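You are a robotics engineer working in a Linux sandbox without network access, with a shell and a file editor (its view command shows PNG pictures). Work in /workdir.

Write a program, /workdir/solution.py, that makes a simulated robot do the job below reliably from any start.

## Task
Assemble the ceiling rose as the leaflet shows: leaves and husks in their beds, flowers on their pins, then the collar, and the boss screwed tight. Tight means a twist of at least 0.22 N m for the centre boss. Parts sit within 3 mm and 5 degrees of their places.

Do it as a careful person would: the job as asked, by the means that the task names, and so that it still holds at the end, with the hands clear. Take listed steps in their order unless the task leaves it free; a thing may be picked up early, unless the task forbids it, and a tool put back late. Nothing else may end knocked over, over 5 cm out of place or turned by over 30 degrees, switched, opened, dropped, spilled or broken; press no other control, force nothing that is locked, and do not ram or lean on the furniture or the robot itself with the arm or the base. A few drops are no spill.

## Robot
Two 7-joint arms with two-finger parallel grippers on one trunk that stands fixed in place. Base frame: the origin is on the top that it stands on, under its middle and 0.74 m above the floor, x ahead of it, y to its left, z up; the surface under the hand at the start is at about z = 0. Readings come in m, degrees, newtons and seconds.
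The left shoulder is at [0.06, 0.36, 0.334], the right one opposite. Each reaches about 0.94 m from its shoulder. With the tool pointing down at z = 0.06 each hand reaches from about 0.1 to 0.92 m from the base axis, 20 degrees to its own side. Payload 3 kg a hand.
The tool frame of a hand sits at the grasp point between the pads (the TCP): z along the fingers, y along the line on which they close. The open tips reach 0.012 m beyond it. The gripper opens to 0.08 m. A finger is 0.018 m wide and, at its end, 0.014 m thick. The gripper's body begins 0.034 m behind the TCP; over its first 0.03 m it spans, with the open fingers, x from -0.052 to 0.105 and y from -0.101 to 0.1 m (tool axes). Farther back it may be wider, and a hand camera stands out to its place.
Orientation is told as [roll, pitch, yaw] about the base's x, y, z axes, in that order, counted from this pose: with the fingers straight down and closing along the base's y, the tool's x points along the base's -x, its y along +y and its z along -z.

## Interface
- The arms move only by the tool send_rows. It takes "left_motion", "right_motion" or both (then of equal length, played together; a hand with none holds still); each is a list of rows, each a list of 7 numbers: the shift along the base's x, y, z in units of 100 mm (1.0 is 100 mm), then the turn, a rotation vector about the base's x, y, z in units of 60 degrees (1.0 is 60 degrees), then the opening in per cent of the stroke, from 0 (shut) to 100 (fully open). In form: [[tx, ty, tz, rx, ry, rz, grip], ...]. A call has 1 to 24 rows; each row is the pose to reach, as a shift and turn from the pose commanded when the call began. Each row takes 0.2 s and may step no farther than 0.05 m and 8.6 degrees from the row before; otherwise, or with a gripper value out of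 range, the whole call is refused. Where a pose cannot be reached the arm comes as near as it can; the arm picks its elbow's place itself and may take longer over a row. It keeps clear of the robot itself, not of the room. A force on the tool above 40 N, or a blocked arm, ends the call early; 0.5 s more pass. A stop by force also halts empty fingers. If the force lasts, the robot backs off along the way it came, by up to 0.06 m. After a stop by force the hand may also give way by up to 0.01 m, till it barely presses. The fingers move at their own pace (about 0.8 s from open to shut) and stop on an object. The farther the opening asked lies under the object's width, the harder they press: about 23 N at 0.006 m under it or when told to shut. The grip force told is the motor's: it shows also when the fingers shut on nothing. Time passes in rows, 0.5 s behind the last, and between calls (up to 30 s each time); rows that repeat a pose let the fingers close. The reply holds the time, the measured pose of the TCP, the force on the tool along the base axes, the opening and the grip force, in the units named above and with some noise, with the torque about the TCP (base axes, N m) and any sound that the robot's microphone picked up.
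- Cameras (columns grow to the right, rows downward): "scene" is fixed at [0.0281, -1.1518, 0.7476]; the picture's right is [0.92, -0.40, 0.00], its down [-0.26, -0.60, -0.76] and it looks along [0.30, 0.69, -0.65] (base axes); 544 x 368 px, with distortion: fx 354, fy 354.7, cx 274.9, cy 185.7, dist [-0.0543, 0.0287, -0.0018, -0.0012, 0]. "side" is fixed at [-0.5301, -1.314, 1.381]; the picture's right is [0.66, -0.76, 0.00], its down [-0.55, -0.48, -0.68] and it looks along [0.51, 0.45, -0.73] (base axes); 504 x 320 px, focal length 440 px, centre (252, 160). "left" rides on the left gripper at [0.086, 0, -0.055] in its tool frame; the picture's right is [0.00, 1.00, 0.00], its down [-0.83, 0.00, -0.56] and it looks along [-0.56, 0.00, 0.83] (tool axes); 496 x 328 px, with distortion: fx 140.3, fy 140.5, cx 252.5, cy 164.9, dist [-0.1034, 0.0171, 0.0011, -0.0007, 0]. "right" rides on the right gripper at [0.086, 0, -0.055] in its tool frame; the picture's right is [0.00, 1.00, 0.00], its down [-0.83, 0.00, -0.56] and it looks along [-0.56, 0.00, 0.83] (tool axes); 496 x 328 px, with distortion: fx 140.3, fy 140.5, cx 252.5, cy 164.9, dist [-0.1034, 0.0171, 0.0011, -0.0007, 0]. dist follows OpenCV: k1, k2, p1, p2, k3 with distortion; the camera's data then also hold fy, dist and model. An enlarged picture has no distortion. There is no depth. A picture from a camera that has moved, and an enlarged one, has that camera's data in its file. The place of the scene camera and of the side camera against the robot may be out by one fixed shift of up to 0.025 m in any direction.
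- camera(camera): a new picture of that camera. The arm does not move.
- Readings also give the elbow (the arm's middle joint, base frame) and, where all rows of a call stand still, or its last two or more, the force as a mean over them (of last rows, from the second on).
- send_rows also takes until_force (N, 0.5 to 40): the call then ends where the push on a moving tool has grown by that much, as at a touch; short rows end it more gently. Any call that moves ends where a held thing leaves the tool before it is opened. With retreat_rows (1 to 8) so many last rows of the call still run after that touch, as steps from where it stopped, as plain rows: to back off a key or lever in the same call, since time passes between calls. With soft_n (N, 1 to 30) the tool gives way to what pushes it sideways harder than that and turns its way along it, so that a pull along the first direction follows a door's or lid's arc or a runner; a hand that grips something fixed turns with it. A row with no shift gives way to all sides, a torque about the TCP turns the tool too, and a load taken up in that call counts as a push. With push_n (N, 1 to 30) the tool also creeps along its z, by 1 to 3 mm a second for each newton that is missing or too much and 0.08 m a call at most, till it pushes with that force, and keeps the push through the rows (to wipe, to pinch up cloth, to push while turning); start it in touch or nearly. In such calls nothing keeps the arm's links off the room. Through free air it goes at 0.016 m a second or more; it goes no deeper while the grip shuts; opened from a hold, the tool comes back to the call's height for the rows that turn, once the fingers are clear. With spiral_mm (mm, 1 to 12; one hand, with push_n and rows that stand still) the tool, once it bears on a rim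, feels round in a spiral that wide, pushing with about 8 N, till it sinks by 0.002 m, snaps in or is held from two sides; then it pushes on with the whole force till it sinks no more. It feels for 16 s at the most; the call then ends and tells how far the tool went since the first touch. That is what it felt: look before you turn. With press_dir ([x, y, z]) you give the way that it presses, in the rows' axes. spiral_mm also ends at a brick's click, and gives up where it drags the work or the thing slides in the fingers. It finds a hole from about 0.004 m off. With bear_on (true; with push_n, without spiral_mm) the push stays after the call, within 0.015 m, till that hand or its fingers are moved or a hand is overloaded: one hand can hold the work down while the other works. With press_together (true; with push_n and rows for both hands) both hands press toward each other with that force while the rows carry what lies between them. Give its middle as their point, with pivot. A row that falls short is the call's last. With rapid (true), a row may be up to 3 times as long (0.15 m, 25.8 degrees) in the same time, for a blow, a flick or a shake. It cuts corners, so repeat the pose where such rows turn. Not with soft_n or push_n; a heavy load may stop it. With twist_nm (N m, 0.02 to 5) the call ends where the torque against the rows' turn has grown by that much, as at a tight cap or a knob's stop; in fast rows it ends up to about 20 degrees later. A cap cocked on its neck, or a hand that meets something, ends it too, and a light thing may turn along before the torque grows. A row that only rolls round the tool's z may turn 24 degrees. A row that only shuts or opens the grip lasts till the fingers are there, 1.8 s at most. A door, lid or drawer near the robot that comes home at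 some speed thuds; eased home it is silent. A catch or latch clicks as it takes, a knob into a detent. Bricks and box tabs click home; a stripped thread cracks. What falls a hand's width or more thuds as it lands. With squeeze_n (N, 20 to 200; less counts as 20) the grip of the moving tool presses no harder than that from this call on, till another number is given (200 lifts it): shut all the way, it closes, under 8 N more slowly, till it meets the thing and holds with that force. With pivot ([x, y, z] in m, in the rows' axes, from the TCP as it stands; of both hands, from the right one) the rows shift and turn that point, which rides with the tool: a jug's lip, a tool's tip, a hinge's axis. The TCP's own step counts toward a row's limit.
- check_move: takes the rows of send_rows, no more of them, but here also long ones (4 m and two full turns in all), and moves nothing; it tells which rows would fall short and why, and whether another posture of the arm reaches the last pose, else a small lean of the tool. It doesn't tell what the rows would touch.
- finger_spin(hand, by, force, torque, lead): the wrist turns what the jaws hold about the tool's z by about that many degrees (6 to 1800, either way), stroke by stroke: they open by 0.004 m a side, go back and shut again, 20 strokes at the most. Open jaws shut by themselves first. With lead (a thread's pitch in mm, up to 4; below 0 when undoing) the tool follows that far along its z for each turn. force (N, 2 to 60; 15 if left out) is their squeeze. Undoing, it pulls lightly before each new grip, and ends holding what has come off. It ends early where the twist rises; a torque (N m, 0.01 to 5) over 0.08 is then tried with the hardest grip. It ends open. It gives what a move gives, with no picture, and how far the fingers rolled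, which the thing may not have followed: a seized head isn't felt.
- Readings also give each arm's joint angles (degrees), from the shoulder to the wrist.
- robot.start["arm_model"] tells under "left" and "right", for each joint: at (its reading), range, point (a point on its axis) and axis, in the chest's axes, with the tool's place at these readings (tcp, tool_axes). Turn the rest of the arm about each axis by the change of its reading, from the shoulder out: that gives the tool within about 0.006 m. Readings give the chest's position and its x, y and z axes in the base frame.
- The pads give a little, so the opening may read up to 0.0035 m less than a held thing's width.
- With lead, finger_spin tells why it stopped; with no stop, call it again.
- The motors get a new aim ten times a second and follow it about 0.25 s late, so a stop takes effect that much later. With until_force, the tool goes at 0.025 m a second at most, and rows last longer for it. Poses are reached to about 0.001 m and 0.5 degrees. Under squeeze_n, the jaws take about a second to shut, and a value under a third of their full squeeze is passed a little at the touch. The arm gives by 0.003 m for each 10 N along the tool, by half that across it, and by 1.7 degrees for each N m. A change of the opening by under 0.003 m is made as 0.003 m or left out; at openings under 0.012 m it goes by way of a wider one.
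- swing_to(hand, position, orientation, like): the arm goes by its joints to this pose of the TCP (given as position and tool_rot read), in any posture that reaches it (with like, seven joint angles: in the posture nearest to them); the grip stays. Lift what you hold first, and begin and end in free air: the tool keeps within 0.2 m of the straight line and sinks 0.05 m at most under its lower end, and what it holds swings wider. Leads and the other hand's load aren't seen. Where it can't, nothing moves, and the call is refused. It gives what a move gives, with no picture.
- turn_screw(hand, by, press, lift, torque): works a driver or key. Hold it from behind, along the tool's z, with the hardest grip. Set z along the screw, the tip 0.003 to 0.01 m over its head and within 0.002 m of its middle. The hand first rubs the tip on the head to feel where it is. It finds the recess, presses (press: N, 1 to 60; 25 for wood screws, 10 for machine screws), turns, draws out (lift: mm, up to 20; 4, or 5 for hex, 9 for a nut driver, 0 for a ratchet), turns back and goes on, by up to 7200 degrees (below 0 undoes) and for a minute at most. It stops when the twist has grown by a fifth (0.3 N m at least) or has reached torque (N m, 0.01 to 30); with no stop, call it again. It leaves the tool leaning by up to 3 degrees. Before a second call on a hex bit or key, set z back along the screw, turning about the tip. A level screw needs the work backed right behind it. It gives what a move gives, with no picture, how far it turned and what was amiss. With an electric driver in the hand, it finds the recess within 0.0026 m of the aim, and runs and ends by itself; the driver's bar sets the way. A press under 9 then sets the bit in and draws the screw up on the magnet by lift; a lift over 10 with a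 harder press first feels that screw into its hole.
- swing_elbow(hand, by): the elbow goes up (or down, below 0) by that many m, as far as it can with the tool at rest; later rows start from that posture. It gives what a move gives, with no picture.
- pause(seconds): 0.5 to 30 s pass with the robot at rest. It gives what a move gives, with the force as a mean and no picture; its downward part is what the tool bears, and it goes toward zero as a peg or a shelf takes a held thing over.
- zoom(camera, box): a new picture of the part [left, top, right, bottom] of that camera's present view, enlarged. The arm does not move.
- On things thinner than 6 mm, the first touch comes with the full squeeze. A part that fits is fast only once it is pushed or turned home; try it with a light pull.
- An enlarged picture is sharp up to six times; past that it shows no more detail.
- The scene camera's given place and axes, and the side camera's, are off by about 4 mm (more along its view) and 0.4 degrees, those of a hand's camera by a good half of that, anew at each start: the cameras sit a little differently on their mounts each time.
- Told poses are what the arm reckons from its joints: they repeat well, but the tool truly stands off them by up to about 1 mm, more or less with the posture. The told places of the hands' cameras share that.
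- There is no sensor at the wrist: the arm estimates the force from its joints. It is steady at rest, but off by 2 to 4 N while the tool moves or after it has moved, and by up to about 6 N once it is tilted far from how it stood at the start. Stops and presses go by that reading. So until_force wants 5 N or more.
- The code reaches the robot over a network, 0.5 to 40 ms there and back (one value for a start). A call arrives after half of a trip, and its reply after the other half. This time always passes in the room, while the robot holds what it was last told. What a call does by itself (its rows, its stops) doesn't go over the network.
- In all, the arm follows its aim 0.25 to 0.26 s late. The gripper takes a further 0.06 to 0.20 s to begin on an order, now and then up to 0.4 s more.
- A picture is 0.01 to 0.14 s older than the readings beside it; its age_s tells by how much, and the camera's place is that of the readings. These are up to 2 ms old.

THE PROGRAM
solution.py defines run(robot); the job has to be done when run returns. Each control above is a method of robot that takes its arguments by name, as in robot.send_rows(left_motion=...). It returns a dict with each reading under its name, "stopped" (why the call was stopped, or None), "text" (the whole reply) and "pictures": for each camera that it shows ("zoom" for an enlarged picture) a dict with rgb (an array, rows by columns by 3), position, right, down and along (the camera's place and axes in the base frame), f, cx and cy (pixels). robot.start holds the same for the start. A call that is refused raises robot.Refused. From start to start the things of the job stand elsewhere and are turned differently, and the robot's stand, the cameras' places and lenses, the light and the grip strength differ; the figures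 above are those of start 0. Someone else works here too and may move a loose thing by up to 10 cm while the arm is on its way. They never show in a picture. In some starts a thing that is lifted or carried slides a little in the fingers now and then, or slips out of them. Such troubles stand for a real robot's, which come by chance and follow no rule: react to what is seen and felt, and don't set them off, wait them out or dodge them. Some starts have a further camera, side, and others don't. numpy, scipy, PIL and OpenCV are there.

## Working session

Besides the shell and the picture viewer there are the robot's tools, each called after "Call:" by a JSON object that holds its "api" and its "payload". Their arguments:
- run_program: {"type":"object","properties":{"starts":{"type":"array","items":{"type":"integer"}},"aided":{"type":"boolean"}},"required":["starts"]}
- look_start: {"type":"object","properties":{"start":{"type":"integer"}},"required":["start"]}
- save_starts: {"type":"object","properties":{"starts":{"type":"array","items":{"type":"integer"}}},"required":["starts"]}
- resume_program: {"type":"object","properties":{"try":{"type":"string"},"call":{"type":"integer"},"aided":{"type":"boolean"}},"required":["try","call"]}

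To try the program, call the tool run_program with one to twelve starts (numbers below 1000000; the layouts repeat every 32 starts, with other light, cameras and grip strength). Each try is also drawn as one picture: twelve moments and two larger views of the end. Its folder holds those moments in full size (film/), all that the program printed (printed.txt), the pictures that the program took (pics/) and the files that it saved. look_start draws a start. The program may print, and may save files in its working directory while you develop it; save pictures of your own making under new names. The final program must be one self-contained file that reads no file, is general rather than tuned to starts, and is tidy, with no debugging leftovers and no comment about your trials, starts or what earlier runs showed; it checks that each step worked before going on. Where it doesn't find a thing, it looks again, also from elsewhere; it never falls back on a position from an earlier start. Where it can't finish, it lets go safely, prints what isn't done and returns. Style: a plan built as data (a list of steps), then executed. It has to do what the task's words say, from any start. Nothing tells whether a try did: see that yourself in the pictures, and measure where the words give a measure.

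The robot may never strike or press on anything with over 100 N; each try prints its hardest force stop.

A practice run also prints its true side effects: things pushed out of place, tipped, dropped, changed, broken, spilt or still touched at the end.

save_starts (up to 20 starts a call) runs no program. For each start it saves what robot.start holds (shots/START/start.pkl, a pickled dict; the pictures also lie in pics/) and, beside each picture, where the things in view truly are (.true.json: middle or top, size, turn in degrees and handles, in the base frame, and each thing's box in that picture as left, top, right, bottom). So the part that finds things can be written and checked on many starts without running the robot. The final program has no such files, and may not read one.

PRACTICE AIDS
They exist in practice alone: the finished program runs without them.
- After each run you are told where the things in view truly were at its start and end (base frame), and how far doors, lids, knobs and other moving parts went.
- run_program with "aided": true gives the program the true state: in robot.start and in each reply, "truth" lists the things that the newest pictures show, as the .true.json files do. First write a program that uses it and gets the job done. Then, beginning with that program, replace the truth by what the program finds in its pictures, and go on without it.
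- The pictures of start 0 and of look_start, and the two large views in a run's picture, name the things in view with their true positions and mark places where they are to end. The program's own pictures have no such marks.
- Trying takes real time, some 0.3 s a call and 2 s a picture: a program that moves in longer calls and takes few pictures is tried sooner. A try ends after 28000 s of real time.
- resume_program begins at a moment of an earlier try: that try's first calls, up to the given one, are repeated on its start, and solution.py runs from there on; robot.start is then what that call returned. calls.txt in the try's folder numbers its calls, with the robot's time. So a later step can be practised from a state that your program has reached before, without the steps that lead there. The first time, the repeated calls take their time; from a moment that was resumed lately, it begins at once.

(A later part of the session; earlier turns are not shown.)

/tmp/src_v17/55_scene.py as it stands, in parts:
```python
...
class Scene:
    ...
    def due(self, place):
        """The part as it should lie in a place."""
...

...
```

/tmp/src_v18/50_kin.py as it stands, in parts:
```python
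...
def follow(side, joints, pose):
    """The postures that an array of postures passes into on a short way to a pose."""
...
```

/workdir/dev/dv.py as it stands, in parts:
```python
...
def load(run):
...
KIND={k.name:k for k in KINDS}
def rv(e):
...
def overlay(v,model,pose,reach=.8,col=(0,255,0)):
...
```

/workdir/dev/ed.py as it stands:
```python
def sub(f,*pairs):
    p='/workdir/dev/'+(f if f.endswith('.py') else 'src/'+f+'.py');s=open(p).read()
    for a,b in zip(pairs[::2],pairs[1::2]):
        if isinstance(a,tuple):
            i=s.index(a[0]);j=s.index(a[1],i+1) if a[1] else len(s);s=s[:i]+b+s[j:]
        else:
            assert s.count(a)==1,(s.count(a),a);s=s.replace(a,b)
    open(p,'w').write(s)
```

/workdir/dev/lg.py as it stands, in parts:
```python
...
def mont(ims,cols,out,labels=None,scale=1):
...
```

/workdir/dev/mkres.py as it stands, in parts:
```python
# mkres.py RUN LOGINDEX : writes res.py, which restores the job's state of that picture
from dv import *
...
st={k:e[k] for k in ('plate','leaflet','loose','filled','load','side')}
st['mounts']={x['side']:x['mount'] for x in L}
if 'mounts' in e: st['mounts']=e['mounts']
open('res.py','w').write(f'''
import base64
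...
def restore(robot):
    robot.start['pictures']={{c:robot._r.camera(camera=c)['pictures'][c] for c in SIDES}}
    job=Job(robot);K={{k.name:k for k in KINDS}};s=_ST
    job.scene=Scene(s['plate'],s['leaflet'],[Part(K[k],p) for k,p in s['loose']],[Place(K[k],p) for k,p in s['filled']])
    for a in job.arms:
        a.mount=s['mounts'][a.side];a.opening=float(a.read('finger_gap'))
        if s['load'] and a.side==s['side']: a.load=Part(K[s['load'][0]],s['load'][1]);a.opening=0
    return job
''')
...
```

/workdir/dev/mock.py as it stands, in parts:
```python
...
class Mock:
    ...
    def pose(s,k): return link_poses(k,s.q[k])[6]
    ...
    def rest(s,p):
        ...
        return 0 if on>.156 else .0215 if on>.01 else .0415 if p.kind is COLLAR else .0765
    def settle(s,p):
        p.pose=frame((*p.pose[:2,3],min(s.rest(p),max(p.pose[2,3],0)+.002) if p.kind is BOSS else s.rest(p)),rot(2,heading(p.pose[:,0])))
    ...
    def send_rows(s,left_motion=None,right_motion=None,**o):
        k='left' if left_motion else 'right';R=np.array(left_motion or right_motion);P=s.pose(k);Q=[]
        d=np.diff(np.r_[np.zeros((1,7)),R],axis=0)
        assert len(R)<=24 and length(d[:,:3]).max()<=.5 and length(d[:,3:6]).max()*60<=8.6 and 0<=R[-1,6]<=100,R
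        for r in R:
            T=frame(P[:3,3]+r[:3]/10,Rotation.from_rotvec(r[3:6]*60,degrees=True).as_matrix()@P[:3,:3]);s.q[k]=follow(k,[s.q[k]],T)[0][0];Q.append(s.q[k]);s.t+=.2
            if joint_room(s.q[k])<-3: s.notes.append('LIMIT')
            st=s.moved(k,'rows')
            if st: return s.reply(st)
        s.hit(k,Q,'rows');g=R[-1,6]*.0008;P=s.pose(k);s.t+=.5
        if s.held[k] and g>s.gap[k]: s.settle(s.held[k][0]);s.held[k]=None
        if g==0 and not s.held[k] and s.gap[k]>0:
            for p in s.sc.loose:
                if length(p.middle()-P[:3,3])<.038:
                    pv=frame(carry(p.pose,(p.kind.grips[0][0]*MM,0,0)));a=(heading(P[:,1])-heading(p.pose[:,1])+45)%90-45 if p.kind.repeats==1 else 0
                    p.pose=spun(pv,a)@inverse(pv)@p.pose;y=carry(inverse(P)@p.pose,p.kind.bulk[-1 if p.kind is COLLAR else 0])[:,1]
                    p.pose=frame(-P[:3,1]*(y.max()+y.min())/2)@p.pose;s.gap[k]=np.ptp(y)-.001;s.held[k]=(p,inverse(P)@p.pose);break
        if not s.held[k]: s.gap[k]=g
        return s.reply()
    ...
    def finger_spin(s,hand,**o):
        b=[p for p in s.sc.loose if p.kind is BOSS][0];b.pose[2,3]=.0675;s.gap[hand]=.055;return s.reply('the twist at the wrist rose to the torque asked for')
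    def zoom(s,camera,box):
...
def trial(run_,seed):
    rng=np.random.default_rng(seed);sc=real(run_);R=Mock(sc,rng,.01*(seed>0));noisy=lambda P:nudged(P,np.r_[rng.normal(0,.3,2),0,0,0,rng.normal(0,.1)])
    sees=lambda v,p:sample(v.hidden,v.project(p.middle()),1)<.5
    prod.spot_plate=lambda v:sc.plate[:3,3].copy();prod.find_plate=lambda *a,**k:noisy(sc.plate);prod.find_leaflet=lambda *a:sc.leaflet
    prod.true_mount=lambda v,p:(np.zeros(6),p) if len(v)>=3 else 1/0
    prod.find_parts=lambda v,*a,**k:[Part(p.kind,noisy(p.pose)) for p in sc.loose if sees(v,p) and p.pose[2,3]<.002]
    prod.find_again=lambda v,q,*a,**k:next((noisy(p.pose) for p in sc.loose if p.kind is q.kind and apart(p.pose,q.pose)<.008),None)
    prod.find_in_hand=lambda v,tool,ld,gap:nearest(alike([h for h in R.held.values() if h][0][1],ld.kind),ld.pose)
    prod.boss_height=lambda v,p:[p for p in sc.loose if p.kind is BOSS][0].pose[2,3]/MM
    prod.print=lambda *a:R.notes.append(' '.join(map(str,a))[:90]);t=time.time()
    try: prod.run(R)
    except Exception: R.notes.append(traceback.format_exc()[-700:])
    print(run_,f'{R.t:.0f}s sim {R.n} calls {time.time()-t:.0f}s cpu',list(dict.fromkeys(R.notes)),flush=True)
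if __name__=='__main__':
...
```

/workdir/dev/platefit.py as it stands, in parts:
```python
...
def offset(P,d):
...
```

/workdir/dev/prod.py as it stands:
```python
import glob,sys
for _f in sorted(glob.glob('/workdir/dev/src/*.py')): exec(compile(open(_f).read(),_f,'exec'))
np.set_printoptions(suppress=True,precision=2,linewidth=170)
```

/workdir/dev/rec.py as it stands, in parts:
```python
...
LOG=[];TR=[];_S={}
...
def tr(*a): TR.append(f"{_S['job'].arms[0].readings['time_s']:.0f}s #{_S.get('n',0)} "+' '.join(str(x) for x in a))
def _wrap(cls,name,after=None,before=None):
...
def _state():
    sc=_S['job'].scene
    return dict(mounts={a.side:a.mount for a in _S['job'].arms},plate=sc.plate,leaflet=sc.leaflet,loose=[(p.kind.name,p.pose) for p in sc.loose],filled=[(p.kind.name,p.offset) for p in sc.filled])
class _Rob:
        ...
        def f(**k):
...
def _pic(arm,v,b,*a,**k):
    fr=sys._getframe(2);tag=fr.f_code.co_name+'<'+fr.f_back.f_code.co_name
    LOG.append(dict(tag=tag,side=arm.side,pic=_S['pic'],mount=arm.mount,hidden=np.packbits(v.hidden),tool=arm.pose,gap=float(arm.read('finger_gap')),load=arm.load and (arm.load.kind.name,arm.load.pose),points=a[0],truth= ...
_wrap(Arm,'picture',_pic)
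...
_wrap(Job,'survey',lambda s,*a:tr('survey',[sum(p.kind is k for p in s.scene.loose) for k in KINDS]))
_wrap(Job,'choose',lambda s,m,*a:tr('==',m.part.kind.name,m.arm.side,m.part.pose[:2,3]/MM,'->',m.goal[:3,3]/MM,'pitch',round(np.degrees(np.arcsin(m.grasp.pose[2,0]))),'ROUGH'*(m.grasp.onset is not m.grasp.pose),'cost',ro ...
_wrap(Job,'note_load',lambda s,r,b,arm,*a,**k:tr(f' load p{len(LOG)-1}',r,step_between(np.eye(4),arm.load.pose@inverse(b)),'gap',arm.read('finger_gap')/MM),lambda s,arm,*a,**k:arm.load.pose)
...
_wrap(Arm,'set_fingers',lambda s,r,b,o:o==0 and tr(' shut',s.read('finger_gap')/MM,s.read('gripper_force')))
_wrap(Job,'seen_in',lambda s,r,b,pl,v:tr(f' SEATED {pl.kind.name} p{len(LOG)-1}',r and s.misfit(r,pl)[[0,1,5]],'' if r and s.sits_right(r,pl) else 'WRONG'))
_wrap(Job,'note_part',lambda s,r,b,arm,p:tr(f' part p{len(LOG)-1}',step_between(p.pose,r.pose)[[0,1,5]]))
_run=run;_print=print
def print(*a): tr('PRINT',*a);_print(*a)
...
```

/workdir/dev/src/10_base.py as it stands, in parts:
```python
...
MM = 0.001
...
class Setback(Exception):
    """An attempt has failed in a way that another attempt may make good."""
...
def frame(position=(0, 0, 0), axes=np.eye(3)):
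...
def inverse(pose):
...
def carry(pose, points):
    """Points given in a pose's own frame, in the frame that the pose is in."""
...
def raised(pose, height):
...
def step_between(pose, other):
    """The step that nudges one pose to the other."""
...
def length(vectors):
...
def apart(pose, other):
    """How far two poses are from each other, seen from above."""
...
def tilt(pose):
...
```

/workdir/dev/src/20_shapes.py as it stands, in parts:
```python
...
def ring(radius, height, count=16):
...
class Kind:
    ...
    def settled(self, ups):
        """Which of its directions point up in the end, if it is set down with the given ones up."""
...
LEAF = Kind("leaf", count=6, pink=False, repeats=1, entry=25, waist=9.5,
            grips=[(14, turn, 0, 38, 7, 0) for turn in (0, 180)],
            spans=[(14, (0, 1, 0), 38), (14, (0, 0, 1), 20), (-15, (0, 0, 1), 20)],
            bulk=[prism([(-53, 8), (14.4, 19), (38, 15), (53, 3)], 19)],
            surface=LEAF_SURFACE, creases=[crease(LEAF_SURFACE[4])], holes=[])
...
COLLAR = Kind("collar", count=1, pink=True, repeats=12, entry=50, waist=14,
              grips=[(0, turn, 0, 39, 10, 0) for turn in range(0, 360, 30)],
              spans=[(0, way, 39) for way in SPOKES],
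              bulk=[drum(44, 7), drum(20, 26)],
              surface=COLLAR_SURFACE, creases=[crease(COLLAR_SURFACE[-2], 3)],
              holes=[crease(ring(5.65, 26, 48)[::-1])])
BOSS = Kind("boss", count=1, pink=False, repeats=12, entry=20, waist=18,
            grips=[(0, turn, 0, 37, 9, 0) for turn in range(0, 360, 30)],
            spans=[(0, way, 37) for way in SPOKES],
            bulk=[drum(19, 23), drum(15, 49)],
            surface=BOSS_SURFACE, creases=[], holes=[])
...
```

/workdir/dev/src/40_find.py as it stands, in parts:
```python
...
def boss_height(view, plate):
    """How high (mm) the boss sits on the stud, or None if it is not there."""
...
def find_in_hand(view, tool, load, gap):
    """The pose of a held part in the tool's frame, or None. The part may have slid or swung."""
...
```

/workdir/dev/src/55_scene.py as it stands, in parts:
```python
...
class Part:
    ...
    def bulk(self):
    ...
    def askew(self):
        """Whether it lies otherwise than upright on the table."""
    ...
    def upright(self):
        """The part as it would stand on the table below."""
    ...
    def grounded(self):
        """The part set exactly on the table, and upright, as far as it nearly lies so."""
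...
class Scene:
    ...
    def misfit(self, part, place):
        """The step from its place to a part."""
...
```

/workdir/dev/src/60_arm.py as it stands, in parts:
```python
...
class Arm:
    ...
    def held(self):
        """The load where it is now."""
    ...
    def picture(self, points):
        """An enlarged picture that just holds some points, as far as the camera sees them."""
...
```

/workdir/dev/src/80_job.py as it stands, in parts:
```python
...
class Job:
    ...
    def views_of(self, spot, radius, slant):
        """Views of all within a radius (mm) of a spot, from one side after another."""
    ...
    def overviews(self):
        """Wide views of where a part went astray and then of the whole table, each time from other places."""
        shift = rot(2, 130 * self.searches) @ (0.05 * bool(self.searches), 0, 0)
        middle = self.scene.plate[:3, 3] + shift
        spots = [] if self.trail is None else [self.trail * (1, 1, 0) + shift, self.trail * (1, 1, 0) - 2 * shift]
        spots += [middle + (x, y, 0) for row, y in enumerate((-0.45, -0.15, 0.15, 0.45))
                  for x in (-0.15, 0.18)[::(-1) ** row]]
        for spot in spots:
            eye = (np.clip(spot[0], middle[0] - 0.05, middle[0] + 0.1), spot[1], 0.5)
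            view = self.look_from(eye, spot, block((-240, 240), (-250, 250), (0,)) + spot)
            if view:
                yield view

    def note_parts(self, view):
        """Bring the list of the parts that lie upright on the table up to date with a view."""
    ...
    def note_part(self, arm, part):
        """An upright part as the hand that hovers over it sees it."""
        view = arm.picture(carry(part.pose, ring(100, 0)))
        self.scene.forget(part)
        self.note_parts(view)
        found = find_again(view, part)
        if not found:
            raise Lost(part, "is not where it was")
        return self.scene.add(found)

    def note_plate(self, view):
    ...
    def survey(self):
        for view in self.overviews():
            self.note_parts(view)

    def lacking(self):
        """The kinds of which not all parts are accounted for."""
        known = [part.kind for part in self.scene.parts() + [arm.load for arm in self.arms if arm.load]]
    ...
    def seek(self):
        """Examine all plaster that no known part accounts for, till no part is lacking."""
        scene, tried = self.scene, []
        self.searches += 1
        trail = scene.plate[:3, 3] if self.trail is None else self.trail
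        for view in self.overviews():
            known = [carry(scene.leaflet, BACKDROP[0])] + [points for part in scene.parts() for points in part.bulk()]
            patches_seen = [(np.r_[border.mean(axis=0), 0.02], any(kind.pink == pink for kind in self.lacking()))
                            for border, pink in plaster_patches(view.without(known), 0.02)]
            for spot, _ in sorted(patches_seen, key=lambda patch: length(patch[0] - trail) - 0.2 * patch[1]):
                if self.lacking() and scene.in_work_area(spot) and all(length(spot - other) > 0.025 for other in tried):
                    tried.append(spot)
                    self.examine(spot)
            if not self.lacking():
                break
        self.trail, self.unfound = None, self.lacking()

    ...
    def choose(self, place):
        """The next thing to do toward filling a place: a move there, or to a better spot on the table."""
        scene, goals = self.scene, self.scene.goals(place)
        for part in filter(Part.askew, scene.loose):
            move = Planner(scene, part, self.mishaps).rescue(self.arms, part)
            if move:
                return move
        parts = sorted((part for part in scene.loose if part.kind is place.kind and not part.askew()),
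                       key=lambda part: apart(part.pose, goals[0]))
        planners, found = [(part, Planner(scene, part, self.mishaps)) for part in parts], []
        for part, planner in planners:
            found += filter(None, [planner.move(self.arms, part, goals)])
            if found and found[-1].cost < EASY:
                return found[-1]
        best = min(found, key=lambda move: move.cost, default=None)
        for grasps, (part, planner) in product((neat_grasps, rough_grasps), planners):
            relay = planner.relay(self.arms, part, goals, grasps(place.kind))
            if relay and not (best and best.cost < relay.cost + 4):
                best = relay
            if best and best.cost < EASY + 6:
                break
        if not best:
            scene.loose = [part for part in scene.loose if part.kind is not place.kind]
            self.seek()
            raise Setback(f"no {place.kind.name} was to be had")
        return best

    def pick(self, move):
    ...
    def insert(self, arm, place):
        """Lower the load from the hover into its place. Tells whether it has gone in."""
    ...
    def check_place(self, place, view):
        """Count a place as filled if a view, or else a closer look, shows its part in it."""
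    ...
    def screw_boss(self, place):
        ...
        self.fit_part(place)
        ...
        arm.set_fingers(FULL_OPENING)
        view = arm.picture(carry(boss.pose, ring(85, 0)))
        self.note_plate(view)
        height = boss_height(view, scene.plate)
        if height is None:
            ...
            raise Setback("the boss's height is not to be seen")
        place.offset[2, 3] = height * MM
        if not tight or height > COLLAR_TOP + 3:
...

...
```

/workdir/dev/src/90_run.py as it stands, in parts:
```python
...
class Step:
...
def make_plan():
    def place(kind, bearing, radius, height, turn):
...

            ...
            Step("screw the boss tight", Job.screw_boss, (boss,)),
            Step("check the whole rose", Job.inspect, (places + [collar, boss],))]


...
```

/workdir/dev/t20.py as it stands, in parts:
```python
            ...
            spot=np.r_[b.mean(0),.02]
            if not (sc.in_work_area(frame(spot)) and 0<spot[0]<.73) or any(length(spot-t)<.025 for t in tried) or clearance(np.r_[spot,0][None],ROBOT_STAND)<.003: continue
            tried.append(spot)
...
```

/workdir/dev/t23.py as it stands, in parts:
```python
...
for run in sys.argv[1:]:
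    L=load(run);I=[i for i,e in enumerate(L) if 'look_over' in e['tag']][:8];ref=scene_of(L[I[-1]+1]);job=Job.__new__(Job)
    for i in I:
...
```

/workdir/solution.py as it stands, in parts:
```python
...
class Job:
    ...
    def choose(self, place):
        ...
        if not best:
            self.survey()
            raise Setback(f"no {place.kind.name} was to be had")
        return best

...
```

```bash
cd /workdir/dev; export OMP_NUM_THREADS=1; python - <<'E'
from ed import sub
sub('80_job','''        middle = self.scene.plate[:3, 3] + shift
''','''        self.searches += 1
        middle = self.scene.plate[:3, 3] + shift
''','''        self.searches += 1
        trail =''','''        trail =''','''            if not self.lacking():
                break
        self.trail,''','''            self.note_parts(view)
            if not self.lacking():
                break
        self.trail,''','''            self.seek()
            raise Setback(f"no {place''','''            self.survey()
            raise Setback(f"no {place''','''        for view in self.overviews():
            self.note_parts(view)

''','''        for view in self.overviews():
            self.note_parts(view)
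        self.unfound = []

''',('''        view = arm.picture(carry(boss.pose, ring(85, 0)))
        self.note_plate(view)
        height''','''        place.offset[2, 3] ='''),'''        for view in chain([arm.picture(carry(boss.pose, ring(85, 0)))], islice(self.views_of(boss.middle(), 85, 0.6), 3)):
            self.note_plate(view)
            height = boss_height(view, scene.plate)
            if height:
                break
        else:
            self.check_place(place, view)
            raise Setback("the boss's height is not to be seen")
'''))
sub('90_run','(places + [collar, boss],))]','(places + [collar, boss],), tries=1)]')
sub('mock.py',('    def settle(s,p)','    def hit'),'''    def settle(s,p,floor=None):
        up=p.kind.settled(p.pose[2,:3]);m=p.middle()
        if up[2]>.99 and floor is None:
            q=p.upright().pose;p.pose=raised(q,min(s.rest(p),max(p.pose[2,3],0)+.002) if p.kind is BOSS else s.rest(p));return
        R=Rotation.align_vectors([(0,0,1)],[p.pose[:3,:3]@up])[0].as_matrix()@p.pose[:3,:3]
        p.pose=frame(m-R[:,2]*p.kind.waist*MM,R);p.pose=raised(p.pose,(floor or 0)-carry(p.pose,p.kind.surface)[...,2].min());p.pose=p.grounded().pose
        s.notes.append(f'~{p.kind.name} {tilt(p.pose):.0f} {(p.middle()/MM).round()}')
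    def moved(s,k,what):
        P=s.pose(k)
        if s.held[k]:
            p,off=s.held[k];p.pose=P@off;d=apart(p.pose,s.sc.plate)
            if p.pose[2,3]>.06 and s.rng.random()<s.drop and (d>.21 or .06<d<.14) and all(apart(p.pose,o.pose)>(.07 if p.kind is LEAF or d>.2 else .04) for o in s.sc.loose if o is not p) and p.pose[0,3]<.48 and p.kind is not COLLAR:
                s.held[k]=None;s.gap[k]=0;p.pose=frame(p.pose[:3,3],Rotation.random(random_state=s.rng).as_matrix());s.settle(p,0. if d>.2 else .0263);return 'the held thing left the tool'
''',('''                    pv=frame(''','''        if not s.held[k]: s.gap'''),'''                    ws=np.array([sg*p.pose[:3,:3]@w for _,w,_ in p.kind.spans for sg in (1,-1)]);w=ws[(ws@P[:3,1]).argmax()]
                    pv=frame(carry(p.pose,(p.kind.spans[0][0]*MM,0,p.kind.waist*MM)));p.pose=pv@frame(axes=Rotation.align_vectors([P[:3,1]],[w])[0].as_matrix())@inverse(pv)@p.pose
                    y=carry(inverse(P)@p.pose,p.kind.bulk[-1 if p.kind is COLLAR else 0])[:,1]
                    p.pose=frame(-P[:3,1]*(y.max()+y.min())/2)@p.pose;s.gap[k]=np.ptp(y)-.001;s.held[k]=(p,inverse(P)@p.pose);break
''','''            for p in s.sc.loose:
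''','''            for p in sorted(s.sc.loose,key=lambda p:length(p.middle()-P[:3,3])):
''','''next((noisy(p.pose) for p in sc.loose if p.kind is q.kind and apart(p.pose,q.pose)<.008),None)''','''next((Part(p.kind,noisy(p.pose)) for p in sc.loose if p.kind is q.kind and apart(p.pose,q.pose)<.008 and tilt(p.pose)<5),None)
    prod.plaster_patches=lambda v,h:[(p.middle()[None,:2],p.kind.pink) for p in sc.loose if sees(v,p)]
    prod.find_stray=lambda V,k,spot,kn:next(((Part(k,noisy(p.pose)).grounded(),.8) for p in sc.loose if p.kind is k and length((p.middle()-spot)[:2])<.04 and all(length(p.middle()-o.middle())>.01 for o in kn)),(None,0))''',
'if sees(v,p) and p.pose[2,3]<.002]','if sees(v,p) and not p.askew()]','list(dict.fromkeys(R.notes))','"\\n  ".join([""]+R.notes)')
sub('rec.py',"mounts={a.side:a.mount for a in _S['job'].arms},","mounts={a.side:a.mount for a in _S['job'].arms},casts={a.side:a.cast for a in _S['job'].arms},",
"mount=arm.mount,hidden","mount=arm.mount,cast=arm.cast,hidden",
"fr=sys._getframe(2);tag=fr.f_code.co_name+'<'+fr.f_back.f_code.co_name","tag='<'.join([f.name for f in traceback.extract_stack()[-3::-1] if f.name!='g'][:4])",
("_wrap(Job,'seen_in'","_wrap(Job,'note_part'"),'''_wrap(Scene,'sits_right',lambda s,r,b,p,pl:p.kind is pl.kind and apart(p.pose,s.due(pl).pose)<.02 and (not r or sys._getframe(2).f_code.co_name!='check_place') and tr(f' SEATED {pl.kind.name} p{len(LOG)-1}',s.misfit(p,pl),'' if r else 'WRONG'))
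_wrap(Planner,'way_aside',lambda s,r,b,arms,arm,ld,*a:sys._getframe(2).f_code.co_name=='set_aside' and r and tr(' aside',r.way[-1][:3,3]/MM,'tool tilt',round(180-tilt(r.way[-1])),'part tilt',round(tilt(r.way[-1]@ld.pose)),'cost',round(r.cost,1)))
_fs=find_stray
def find_stray(V,k,spot,kn):
    p,m=_fs(V,k,spot,kn);tr(f' STRAY p{len(LOG)-1}',len(V),k.name,spot/MM,'->',p.middle()/MM,'tilt',round(tilt(p.pose)),'merit',round(m,2));return p,m
''',"'pitch',round(np.degrees(np.arcsin(m.grasp.pose[2,0]))),","'pitch',round(np.degrees(np.arcsin(m.pick.way[-1][2,0]))),f'ASKEW {tilt(m.part.pose):.0f} w{m.grasp.width/MM:.0f}'*int(m.part.askew()),")
sub('mkres.py',"a.mount=s['mounts'][a.side];","a.mount=s['mounts'][a.side];a.cast=s['casts'][a.side];","if 'mounts' in e: st['mounts']=e['mounts']","if 'mounts' in e: st['mounts']=e['mounts']\nst['casts']={x['side']:x['cast'] for x in L}")
E
sed -i "s/'look_over' in e\['tag'\]/('look_over' in e['tag'] or 'overviews' in e['tag'])/" plantest.py t19.py t23.py; sed -i "s/sc.in_work_area(frame(spot))/sc.in_work_area(spot)/" t20.py
(python mock.py 2 014_start1 > /tmp/m2.txt 2>&1 &) ; python mock.py 1 014_start15; sleep 20; cat /tmp/m2.txt
```

```text
014_start15 114s sim 59 calls 2s cpu ['t(job, plan[0]):\n                   ~~~~~~~~~^^^^^^^^^^^^^^\n  File "/workdir/dev/src/90_run.py", line 38, in carry_out\n    step.action(job, *step.details)\n    ~~~~~~~~~~~^^^^^^^^^^^^^^^^^^^^\n  File "/workdir/dev/src/80_job.py", line 338, in fit_part\n    self.pick(move)\n    ~~~~~~~~~^^^^^^\n  File "/workdir/dev/src/80_job.py", line 235, in pick\n    part = move.part if move.part.askew() else self.note_part(arm, move.part)\n                                               ~~~~~~~~~~~~~~^^^^^^^^^^^^^^^^\n  File "/workdir/dev/src/80_job.py", line 102, in note_part\n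    if not found:\n           ^^^^^\nValueError: The truth value of an array with more than one element is ambiguous. Use a.any() or a.all()\n']
014_start1 109s sim 56 calls 3s cpu ['t(job, plan[0]):\n                   ~~~~~~~~~^^^^^^^^^^^^^^\n  File "/workdir/dev/src/90_run.py", line 38, in carry_out\n    step.action(job, *step.details)\n    ~~~~~~~~~~~^^^^^^^^^^^^^^^^^^^^\n  File "/workdir/dev/src/80_job.py", line 338, in fit_part\n    self.pick(move)\n    ~~~~~~~~~^^^^^^\n  File "/workdir/dev/src/80_job.py", line 235, in pick\n    part = move.part if move.part.askew() else self.note_part(arm, move.part)\n                                               ~~~~~~~~~~~~~~^^^^^^^^^^^^^^^^\n  File "/workdir/dev/src/80_job.py", line 102, in note_part\n    if not found:\n           ^^^^^\nValueError: The truth value of an array with more than one element is ambiguous. Use a.any() or a.all()\n']  File "<stdin>", line 30
    '''))
        ^
SyntaxError: unmatched ')'
```

```bash
cd /workdir/dev; export OMP_NUM_THREADS=1; cat > /tmp/e.py <<'E'
import sys;sys.path.insert(0,'/workdir/dev')
from ed import sub
sub('80_job','''        middle = self.scene.plate[:3, 3] + shift
''','''        self.searches += 1
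        middle = self.scene.plate[:3, 3] + shift
''','''        self.searches += 1
        trail =''','''        trail =''','''            if not self.lacking():
                break
        self.trail,''','''            self.note_parts(view)
            if not self.lacking():
                break
        self.trail,''','''            self.seek()
            raise Setback(f"no {place''','''            self.survey()
            raise Setback(f"no {place''','''        for view in self.overviews():
            self.note_parts(view)

''','''        for view in self.overviews():
            self.note_parts(view)
        self.unfound = []

''',('''        view = arm.picture(carry(boss.pose, ring(85, 0)))
        self.note_plate(view)
        height''','''        place.offset[2, 3] ='''),'''        for view in chain([arm.picture(carry(boss.pose, ring(85, 0)))], islice(self.views_of(boss.middle(), 85, 0.6), 3)):
            self.note_plate(view)
            height = boss_height(view, scene.plate)
            if height:
                break
        else:
            self.check_place(place, view)
            raise Setback("the boss's height is not to be seen")
''')
sub('90_run','(places + [collar, boss],))]','(places + [collar, boss],), tries=1)]')
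sub('mock.py',('    def settle(s,p)','    def hit'),'''    def settle(s,p,floor=None):
        up=p.kind.settled(p.pose[2,:3]);m=p.middle()
        if up[2]>.99 and floor is None:
            q=p.upright().pose;p.pose=raised(q,min(s.rest(p),max(p.pose[2,3],0)+.002) if p.kind is BOSS else s.rest(p));return
        R=Rotation.align_vectors([(0,0,1)],[p.pose[:3,:3]@up])[0].as_matrix()@p.pose[:3,:3]
        p.pose=frame(m-R[:,2]*p.kind.waist*MM,R);p.pose=raised(p.pose,(floor or 0)-carry(p.pose,p.kind.surface)[...,2].min());p.pose=p.grounded().pose
        s.notes.append(f'~{p.kind.name} {tilt(p.pose):.0f} {(p.middle()/MM).round()}')
    def moved(s,k,what):
        P=s.pose(k)
        if s.held[k]:
            p,off=s.held[k];p.pose=P@off;d=apart(p.pose,s.sc.plate)
            if p.pose[2,3]>.06 and s.rng.random()<s.drop and (d>.21 or .06<d<.14) and all(apart(p.pose,o.pose)>(.07 if p.kind is LEAF or d>.2 else .04) for o in s.sc.loose if o is not p) and p.pose[0,3]<.48 and p.kind is not COLLAR:
                s.held[k]=None;s.gap[k]=0;p.pose=frame(p.pose[:3,3],Rotation.random(random_state=s.rng).as_matrix());s.settle(p,0. if d>.2 else .0263);return 'the held thing left the tool'
''',('''                    pv=frame(''','''        if not s.held[k]: s.gap'''),'''                    ws=np.array([sg*p.pose[:3,:3]@w for _,w,_ in p.kind.spans for sg in (1,-1)]);w=ws[(ws@P[:3,1]).argmax()]
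                    pv=frame(carry(p.pose,(p.kind.spans[0][0]*MM,0,p.kind.waist*MM)));p.pose=pv@frame(axes=Rotation.align_vectors([P[:3,1]],[w])[0].as_matrix())@inverse(pv)@p.pose
                    y=carry(inverse(P)@p.pose,p.kind.bulk[-1 if p.kind is COLLAR else 0])[:,1]
                    p.pose=frame(-P[:3,1]*(y.max()+y.min())/2)@p.pose;s.gap[k]=np.ptp(y)-.001;s.held[k]=(p,inverse(P)@p.pose);break
''','''            for p in s.sc.loose:
''','''            for p in sorted(s.sc.loose,key=lambda p:length(p.middle()-P[:3,3])):
''','''next((noisy(p.pose) for p in sc.loose if p.kind is q.kind and apart(p.pose,q.pose)<.008),None)''','''next((Part(p.kind,noisy(p.pose)) for p in sc.loose if p.kind is q.kind and apart(p.pose,q.pose)<.008 and tilt(p.pose)<5),None)
    prod.plaster_patches=lambda v,h:[(p.middle()[None,:2],p.kind.pink) for p in sc.loose if sees(v,p)]
    prod.find_stray=lambda V,k,spot,kn:next(((Part(k,noisy(p.pose)).grounded(),.8) for p in sc.loose if p.kind is k and length((p.middle()-spot)[:2])<.04 and all(length(p.middle()-o.middle())>.01 for o in kn)),(Part(k,np.eye(4)),0))''',
'if sees(v,p) and p.pose[2,3]<.002]','if sees(v,p) and not p.askew()]','list(dict.fromkeys(R.notes))','"\\n  ".join([""]+R.notes)')
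sub('rec.py',"mounts={a.side:a.mount for a in _S['job'].arms},","mounts={a.side:a.mount for a in _S['job'].arms},casts={a.side:a.cast for a in _S['job'].arms},",
"mount=arm.mount,hidden","mount=arm.mount,cast=arm.cast,hidden",
"fr=sys._getframe(2);tag=fr.f_code.co_name+'<'+fr.f_back.f_code.co_name","tag='<'.join([f.name for f in traceback.extract_stack()[-3::-1] if f.name!='g'][:4])",
("_wrap(Job,'seen_in'","_wrap(Job,'note_part'"),'''_wrap(Scene,'sits_right',lambda s,r,b,p,pl:p.kind is pl.kind and apart(p.pose,s.due(pl).pose)<.02 and (not r or sys._getframe(2).f_code.co_name!='check_place') and tr(f' SEATED {pl.kind.name} p{len(LOG)-1}',s.misfit(p,pl),'' if r else 'WRONG'))
_wrap(Planner,'way_aside',lambda s,r,b,arms,arm,ld,*a:sys._getframe(2).f_code.co_name=='set_aside' and r and tr(' aside',r.way[-1][:3,3]/MM,'tool tilt',round(180-tilt(r.way[-1])),'part tilt',round(tilt(r.way[-1]@ld.pose)),'cost',round(r.cost,1)))
_fs=find_stray
def find_stray(V,k,spot,kn):
    p,m=_fs(V,k,spot,kn);tr(f' STRAY p{len(LOG)-1}',len(V),k.name,spot/MM,'->',p.middle()/MM,'tilt',round(tilt(p.pose)),'merit',round(m,2));return p,m
''',"'pitch',round(np.degrees(np.arcsin(m.grasp.pose[2,0]))),","'pitch',round(np.degrees(np.arcsin(m.pick.way[-1][2,0]))),f'ASKEW {tilt(m.part.pose):.0f} w{m.grasp.width/MM:.0f}'*int(m.part.askew()),")
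sub('mkres.py',"a.mount=s['mounts'][a.side];","a.mount=s['mounts'][a.side];a.cast=s['casts'][a.side];","if 'mounts' in e: st['mounts']=e['mounts']","if 'mounts' in e: st['mounts']=e['mounts']\nst['casts']={x['side']:x['cast'] for x in L}")
E
python /tmp/e.py && { (python mock.py 2 014_start1 > /tmp/m2.txt 2>&1 &) ; python mock.py 1 014_start15; sleep 20; cat /tmp/m2.txt; }
```

```text
014_start15 1207s sim 656 calls 91s cpu 
  ~husk 90 [359. 137.  34.]
  fit husk 2: a husk has slipped out of the fingers
  ~husk 166 [405. -12.  11.]
  fit husk 3: a husk has slipped out of the fingers
  ~husk 90 [400. -12.  19.]
  ~flower 180 [342. -76.   9.]
  fit flower 4: a flower has slipped out of the fingers
  ~flower 180 [366. -77.   9.]
  fit flower 4: a flower has slipped out of the fingers
  ~flower 90 [400. -12.  16.]
  ~flower 0 [ 107. -162.    8.]
  fit flower 5: a flower has slipped out of the fingers
  screw the boss tight: the boss is not tight on the collar
  The rose is assembled.
```

```bash
cd /workdir/dev; export OMP_NUM_THREADS=1; cat /tmp/m2.txt; python - <<'E'
from ed import sub
sub('mock.py',"b.pose[2,3]=.0675;","s.q[hand]=follow(hand,[s.q[hand]],raised(s.pose(hand),.0675-b.pose[2,3]))[0][0];b.pose[2,3]=.0675;")
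E
cat > t26.py <<'E'
# in-hand measures against the recorded ones
from dv import *
import time
ims=[];lab=[]
for a in sys.argv[1:]:
    run,i=a.split(':');L=load(run);e=L[int(i)];v=rv(e);ld=Part(KIND[e['load'][0]],e['load'][1]);t=time.time();p=find_in_hand(v,e['tool'],ld,e['gap'])
    print(a,e['tag'],None if p is None else step_between(np.eye(4),p@inverse(ld.pose)),f'{time.time()-t:.1f}s')
    overlay(v,partial(part_edges,ld.kind),e['tool']@(ld.pose if p is None else p));ims.append(v.rgb);lab.append(a)
mont(ims,2,'a',lab)
E
python t26.py 018_start19:41 017_start59:40 017_start40:112 017_start44:67
```

```text
018_start19:41 note_load<g [-1.54 -0.43  8.3   0.    0.4   7.17] 0.7s
017_start59:40 note_load<g [-0.48 -0.19  0.33  0.1  -0.01  3.44] 0.9s
017_start40:112 note_load<g [ 3.57  0.91  5.81 -6.31  0.51  4.92] 0.8s
017_start44:67 note_load<g [ 0.37  0.42 -0.7  -0.19  0.9  -0.52] 0.1s
```

View /workdir/view/a.png

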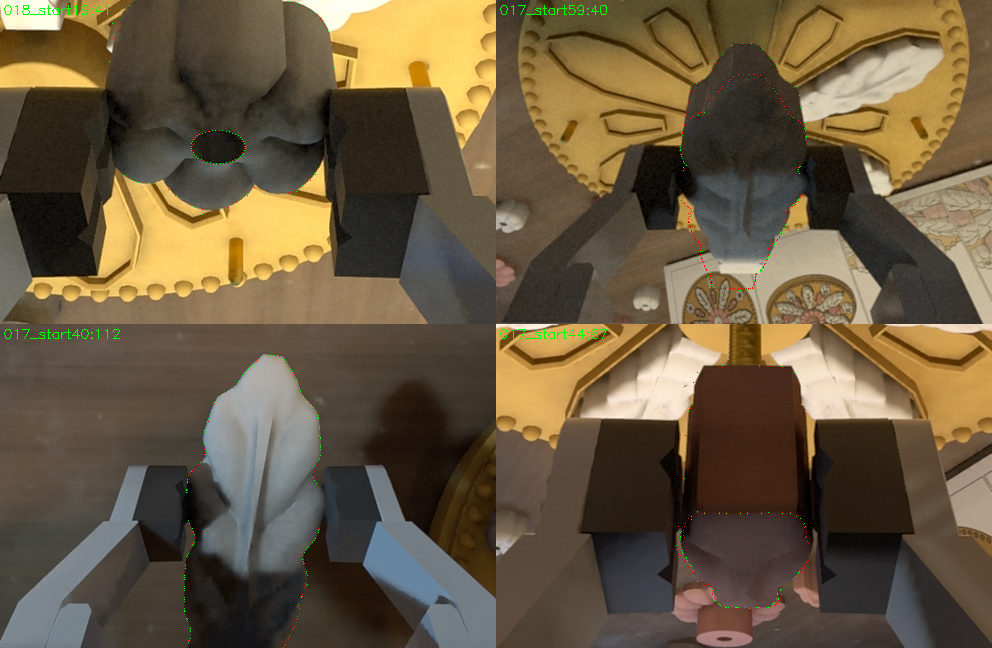

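```bash
cd /workdir/dev; export OMP_NUM_THREADS=1; cat /tmp/m2.txt; cat > t27.py <<'E'
# narrow against broad in-hand fits
from dv import *
import prod
np.set_printoptions(precision=1)
F=prod.fit;R=[]
def f(*a,**k):
    r=F(*a,**k);R.append(r);return r
prod.fit=f
for run in sys.argv[1:]:
    L=load(run);n=0
    for i,e in enumerate(L):
        if e['tag'].startswith('note_load'):
            R.clear();n+=1;ld=Part(KIND[e['load'][0]],e['load'][1]);p=find_in_hand(rv(e),e['tool'],ld,e['gap'])
            if len(R)>1:
                b=max(R[1:],key=lambda r:r[1]);d=step_between(R[0][0],b[0])
                if length(d[:3])>2 or length(d[3:])>4: print(run,i,ld.kind.name,f'{R[0][1]:.2f} {b[1]:.2f}',d,'->',None if p is None else step_between(np.eye(4),p@inverse(ld.pose)))
    print(run,n)
E
python t27.py 017_start{59,44,39,48,57,61} 018_start19
```

```text
017_start59 40 leaf 0.46 0.59 [ -5.5  -0.3  -1.3   5.1 -31.1 -11.5] -> [-0.5 -0.2  0.3  0.1 -0.   3.4]
017_start59 75 husk 0.68 0.75 [-2.9 -0.2 -1.7 -0.1  0.9 -0.3] -> [-1.4  0.   0.4  0.   0.6 -0.4]
017_start59 133 boss 0.70 0.70 [ 0.2 -0.  -0.3 -0.4 -6.2 10.3] -> [-1.1  0.2  1.   0.1 -0.3  0.9]
017_start59 134 boss 0.65 0.76 [-0.1  0.2 -0.2  0.6  9.4 12.1] -> [ 1.4  0.2 -0.5 -0.3 -0.7 -0.3]
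017_start59 41
017_start44 111 flower 0.65 0.69 [-2.4  0.2 -1.  -0.  -1.8  2.1] -> [-1.9 -0.2  1.2 -4.1  1.7 -7.3]
017_start44 141 boss 0.63 0.60 [-0.2  0.1 -0.2  0.1 -1.   9.1] -> [-0.5  0.9  1.4  0.1 -0.7  0.4]
017_start44 47
017_start39 27 leaf 0.66 0.66 [  6.7   0.6  -2.2  -0.4 -23.1   2.9] -> [-0.7 -0.1 -0.  -0.1  0.2  0.1]
017_start39 70 husk 0.74 0.93 [ 5.1 -0.4  4.6  0.3 25.6 -0.4] -> [  8.2   0.3  -2.5   0.1 -25.4  -0.2]
017_start39 42
017_start48 42 leaf 0.71 0.73 [ 3.4 -0.1  0.6  0.1  0.2 -0.1] -> [-1.3  0.  -0.4 -0.1  0.4  0.2]
017_start48 41
017_start57 83 husk 0.73 0.95 [ 4.6 -0.1  4.2  1.2 32.  -0.5] -> [  9.8   0.3  -2.1   0.7 -32.5  -1.5]
017_start57 132 boss 0.75 0.72 [ 7.3  0.2  3.9 -1.  25.8 -4.1] -> [-0.2 -0.   0.6  0.2 -0.5  0. ]
017_start57 44
017_start61 72 husk 0.60 0.67 [ -4.3  -0.8  -2.9  -2.6 -23.   10.5] -> [ 2.3 -0.3 -1.3  0.1 -0.7 -0. ]
017_start61 79 husk 0.67 0.98 [ 3.8  0.2  3.5  0.1 25.4  0.3] -> [  8.3  -0.2  -1.6   0.1 -26.1  -0.3]
017_start61 87 husk 0.70 0.91 [ 4.   0.4  4.3 -0.5 31.3 -0.8] -> [  8.2  -0.1  -2.4  -0.4 -25.7   0.9]
017_start61 88 husk 0.64 0.78 [ 0.5  0.1  0.6 -1.   4.2 -0.6] -> [ 2.4 -1.  -1.  -2.  -2.4  9. ]
017_start61 90 husk 0.63 0.74 [ 3.5  0.1  5.  -0.3 22.   0.6] -> [-1.2 -0.3  0.8 -0.2  0.5  1. ]
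017_start61 91 husk 0.75 0.78 [ 1.6  0.   1.6 -0.   0.6 -0.4] -> [ 0.6  0.2 -0.4 -0.1 -0.8  0. ]
017_start61 43
018_start19 41 flower 0.29 0.99 [-2.4 -0.1 -8.5  1.1 -2.9 -3.3] -> [-1.5 -0.4  8.3  0.   0.4  7.2]
018_start19 42 flower 0.23 0.95 [-1.5  0.4 -9.2  0.   0.2 -0.2] -> [-3.1  0.   9.1  0.1  0.9  0.7]
018_start19 44 flower 0.36 0.92 [ -5.9   1.  -10.   -0.9  -3.4 -20.5] -> [-3.2  0.4  8.8 -0.6  1.3 -1.5]
018_start19 45 flower 0.35 0.88 [ -5.6   0.4 -10.5   0.3  -4.8 -24.3] -> [-7.   0.2  9.7 -0.9  2.8 21.5]
018_start19 47 flower 0.37 0.63 [ -7.3  -1.1 -13.4  -1.5  -5.8   7.8] -> [ -8.    2.3  11.6   1.    2.1 -10.8]
018_start19 48 flower 0.31 1.00 [ -3.7  -3.5 -11.7  -1.9  -8.5  27.6] -> [ -5.7   3.9  11.7   1.    6.8 -27.5]
018_start19 50 flower 0.39 0.68 [  2.    1.   -8.3   5.  -19.6 -15.9] -> [ -7.    3.   11.6   2.    5.1 -10.6]
018_start19 51 flower 0.34 0.93 [ -6.    0.9 -14.1   2.3 -10.5 -16.4] -> [-7.3 -2.2 13.  -1.8 10.4 24.5]
018_start19 14
```

```bash
cd /workdir/dev; export OMP_NUM_THREADS=1; sed -i "s/mont(ims,2,/mont(ims,3,/" t26.py; python t26.py 017_start39:70 017_start57:83 017_start61:79 017_start39:71 017_start57:84 017_start61:80 017_start59:40 017_start59:41 017_start39:27; grep -B4 -A4 "load p79" ../runs/017_start61/trace.txt | cut -c1-170;  grep -B4 -A6 "load p40" ../runs/017_start59/trace.txt | cut -c1-170; cat /tmp/m2.txt; ps aux | grep mock | head -2
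```

```text
017_start39:70 note_load<g [  8.18   0.28  -2.55   0.09 -25.43  -0.23] 0.6s
017_start57:83 note_load<g [  9.76   0.31  -2.08   0.73 -32.55  -1.48] 0.6s
017_start61:79 note_load<g [  8.28  -0.22  -1.55   0.14 -26.06  -0.35] 0.6s
575s #379 REFUSED swing_to it found no way there; nothing moved [  -2.8   -2.9   -3.8  157.  -159.1  -28.4 -115.2]
576s #381 REFUSED swing_to it found no way there; nothing moved [  -2.8   -2.9   -3.8  157.  -159.1  -28.4 -115.2]
576s #382 REFUSED swing_to it found no way there; nothing moved [  -2.8   -2.9   -3.8  157.  -159.1  -28.4 -115.2]
576s #382 PRINT fit husk 5: the right arm finds no free way
581s #385  load p79 True [ 1.3 -0.   0.5 -0.  -0.9 -0.2] gap 17.9
588s #389  lower True [ 0.6 -0.   0.1] F [ 0.5  0.4 -0.4]
593s #392 == husk left [400.  -19.6] -> [ 288.4 -298.5   21.5] pitch 0  cost 5.5
600s #396  part p80 [ 2.2 -1.2 -0.4]
608s #401  lower True [ 0.4 -0.1 -0.2] F [0.9 0.1 2.4]
247s #160  part p38 [2.1 0.4 0.1]
255s #165  lower True [-0.2 -0.3 -0.5] F [1.3 0.1 0.4]
256s #166  shut 36.7 34.2
265s #170  plate p39 [ 0.4  0.6 -0.   0. ]
265s #171  load p40 True [-0.6 -0.2  0.3  0.1  0.   3.4] gap 36.7
270s #175 send_rows stopped in row 11 (right hand): the force on the tool changed by as much as was asked; the comm []
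272s #175  lower False [-0.   0.2  2.2] F [ 0.5 -0.7  3. ]
272s #176  load p41 True [-0.6  0.7  0.1 -0.1 -1.1 -1.8] gap 36.7
277s #180  plate p42 [-0.   0.2 -0.  -0. ]
277s #180  SEATED leaf p42 [0.5 0.3 0.1] 
277s #180 == leaf left [362.5 425.3] -> [284.2 -55.3  21.5] pitch 10  cost 5.8
014_start1 1046s sim 577 calls 135s cpu 
  ~leaf 0 [ 350. -491.   36.]
  fit leaf 6: a leaf has slipped out of the fingers
  ~leaf 0 [ 415. -117.   10.]
  fit leaf 6: a leaf has slipped out of the fingers
  ~flower 0 [ 362. -657.    8.]
  fit flower 4: a flower has slipped out of the fingers
  ~flower 0 [ 395. -670.    8.]
  fit flower 4: a flower has slipped out of the fingers
  ~boss 84 [ 351. -658.   19.]
  set the boss on the stud: a boss has slipped out of the fingers
  ~boss 84 [ 410. -136.   19.]
  set the boss on the stud: a boss has slipped out of the fingers
  screw the boss tight: the boss is not tight on the collar
  The rose is assembled.
agent     6011  0.0  0.0   4320  2688 ?        S    13:20   0:00 grep mockTraceback (most recent call last):
  File "/workdir/dev/t26.py", line 6, in <module>
    run,i=a.split(':');L=load(run);e=L[int(i)];v=rv(e);ld=Part(KIND[e['load'][0]],e['load'][1]);t=time.time();p=find_in_hand(v,e['tool'],ld,e['gap'])
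                                                                    ~~~~~~~~~^^^
TypeError: 'NoneType' object is not subscriptable
```

View /workdir/view/a.png

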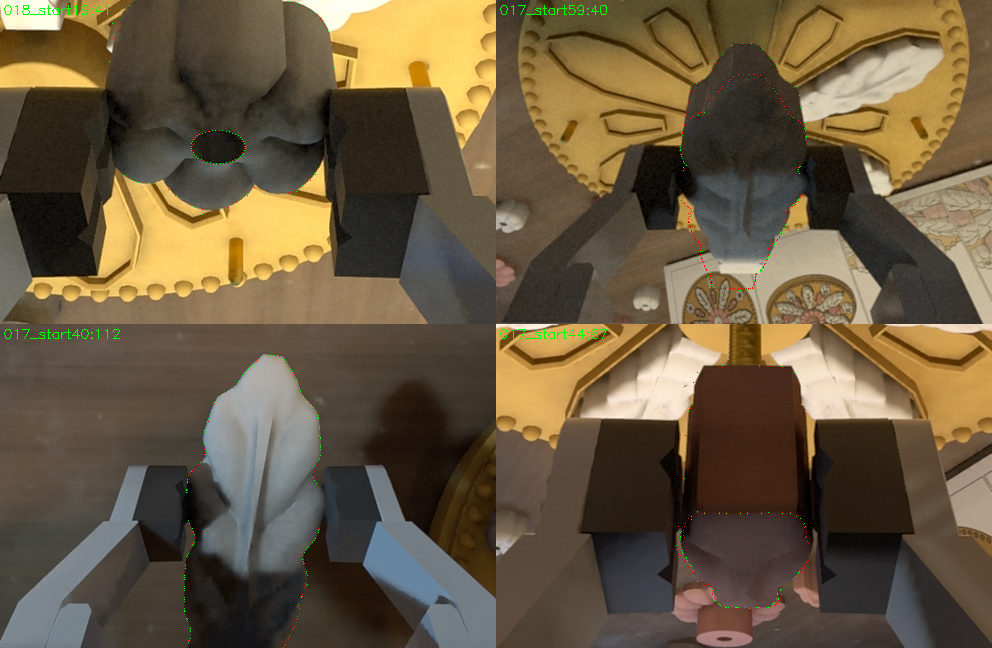

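```bash
cd /workdir/dev; export OMP_NUM_THREADS=1; python t26.py 017_start39:69 017_start39:70 017_start57:82 017_start57:83 017_start61:79 017_start61:87 017_start59:40 017_start59:41 017_start39:27
```

```text
Traceback (most recent call last):
  File "/workdir/dev/t26.py", line 6, in <module>
    run,i=a.split(':');L=load(run);e=L[int(i)];v=rv(e);ld=Part(KIND[e['load'][0]],e['load'][1]);t=time.time();p=find_in_hand(v,e['tool'],ld,e['gap'])
                                                                    ~~~~~~~~~^^^
TypeError: 'NoneType' object is not subscriptable
```

View /workdir/view/a.png

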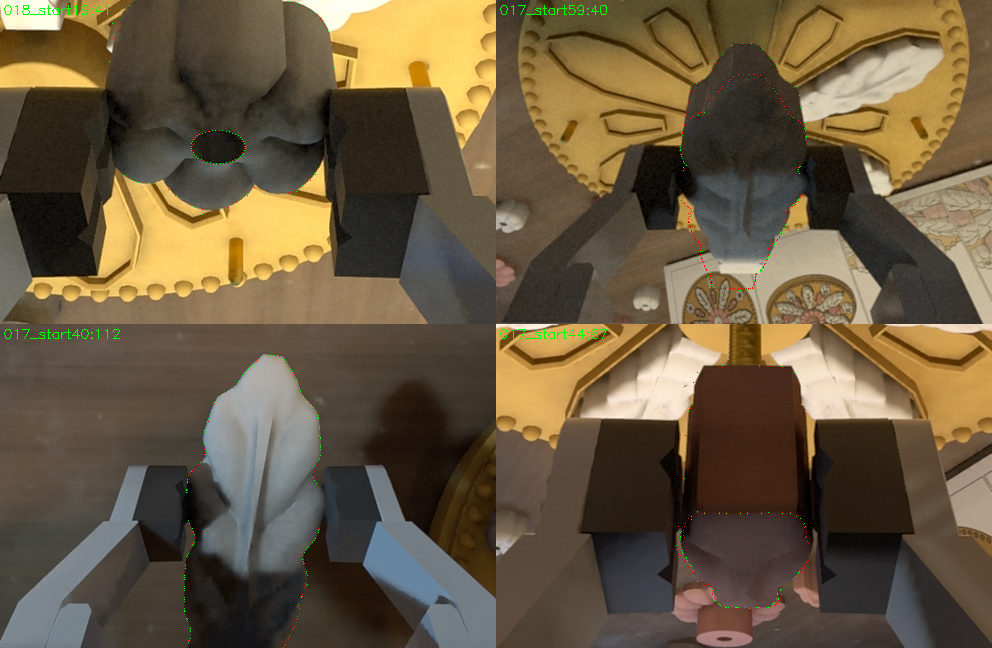

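```bash
cd /workdir/dev; export OMP_NUM_THREADS=1; python t26.py 017_start39:70 017_start57:83 017_start61:79 017_start61:87 017_start59:41 017_start39:27 && grep -h -B5 -A3 "load p70" ../runs/017_start39/trace.txt | cut -c1-150
```

```text
017_start39:70 note_load<g [  8.18   0.28  -2.55   0.09 -25.43  -0.23] 0.6s
017_start57:83 note_load<g [  9.76   0.31  -2.08   0.73 -32.55  -1.48] 0.7s
017_start61:79 note_load<g [  8.28  -0.22  -1.55   0.14 -26.06  -0.35] 0.6s
017_start61:87 note_load<g [  8.23  -0.13  -2.36  -0.39 -25.67   0.94] 0.7s
017_start59:41 note_load<g [-0.1   0.57  0.06 -0.1  -1.16 -1.93] 0.1s
017_start39:27 note_load<g [-0.68 -0.07 -0.02 -0.13  0.18  0.07] 0.9s
467s #312 PRINT fit husk 4: the right arm finds no free way
467s #313 REFUSED swing_to it found no way there; nothing moved [ -35.7   -3.2    2.8  157.5 -158.1  -28.2 -112.5]
468s #315 REFUSED swing_to it found no way there; nothing moved [ -35.7   -3.2    2.8  157.5 -158.1  -28.2 -112.5]
468s #316 REFUSED swing_to it found no way there; nothing moved [ -35.7   -3.2    2.8  157.5 -158.1  -28.2 -112.5]
468s #316 PRINT fit husk 4: the right arm finds no free way
474s #319  load p70 True [-0.2 -0.   0.6 -0.   0.2 -0.7] gap 17.8
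481s #323  lower True [-0.4 -0.6 -0.3] F [0.4 1.1 1.8]
486s #326 == husk left [400.  -95.6] -> [ 292.1 -404.    21.5] pitch 20  cost 8.7
493s #330  part p71 [ 0.5 -0.  -0.9]
```

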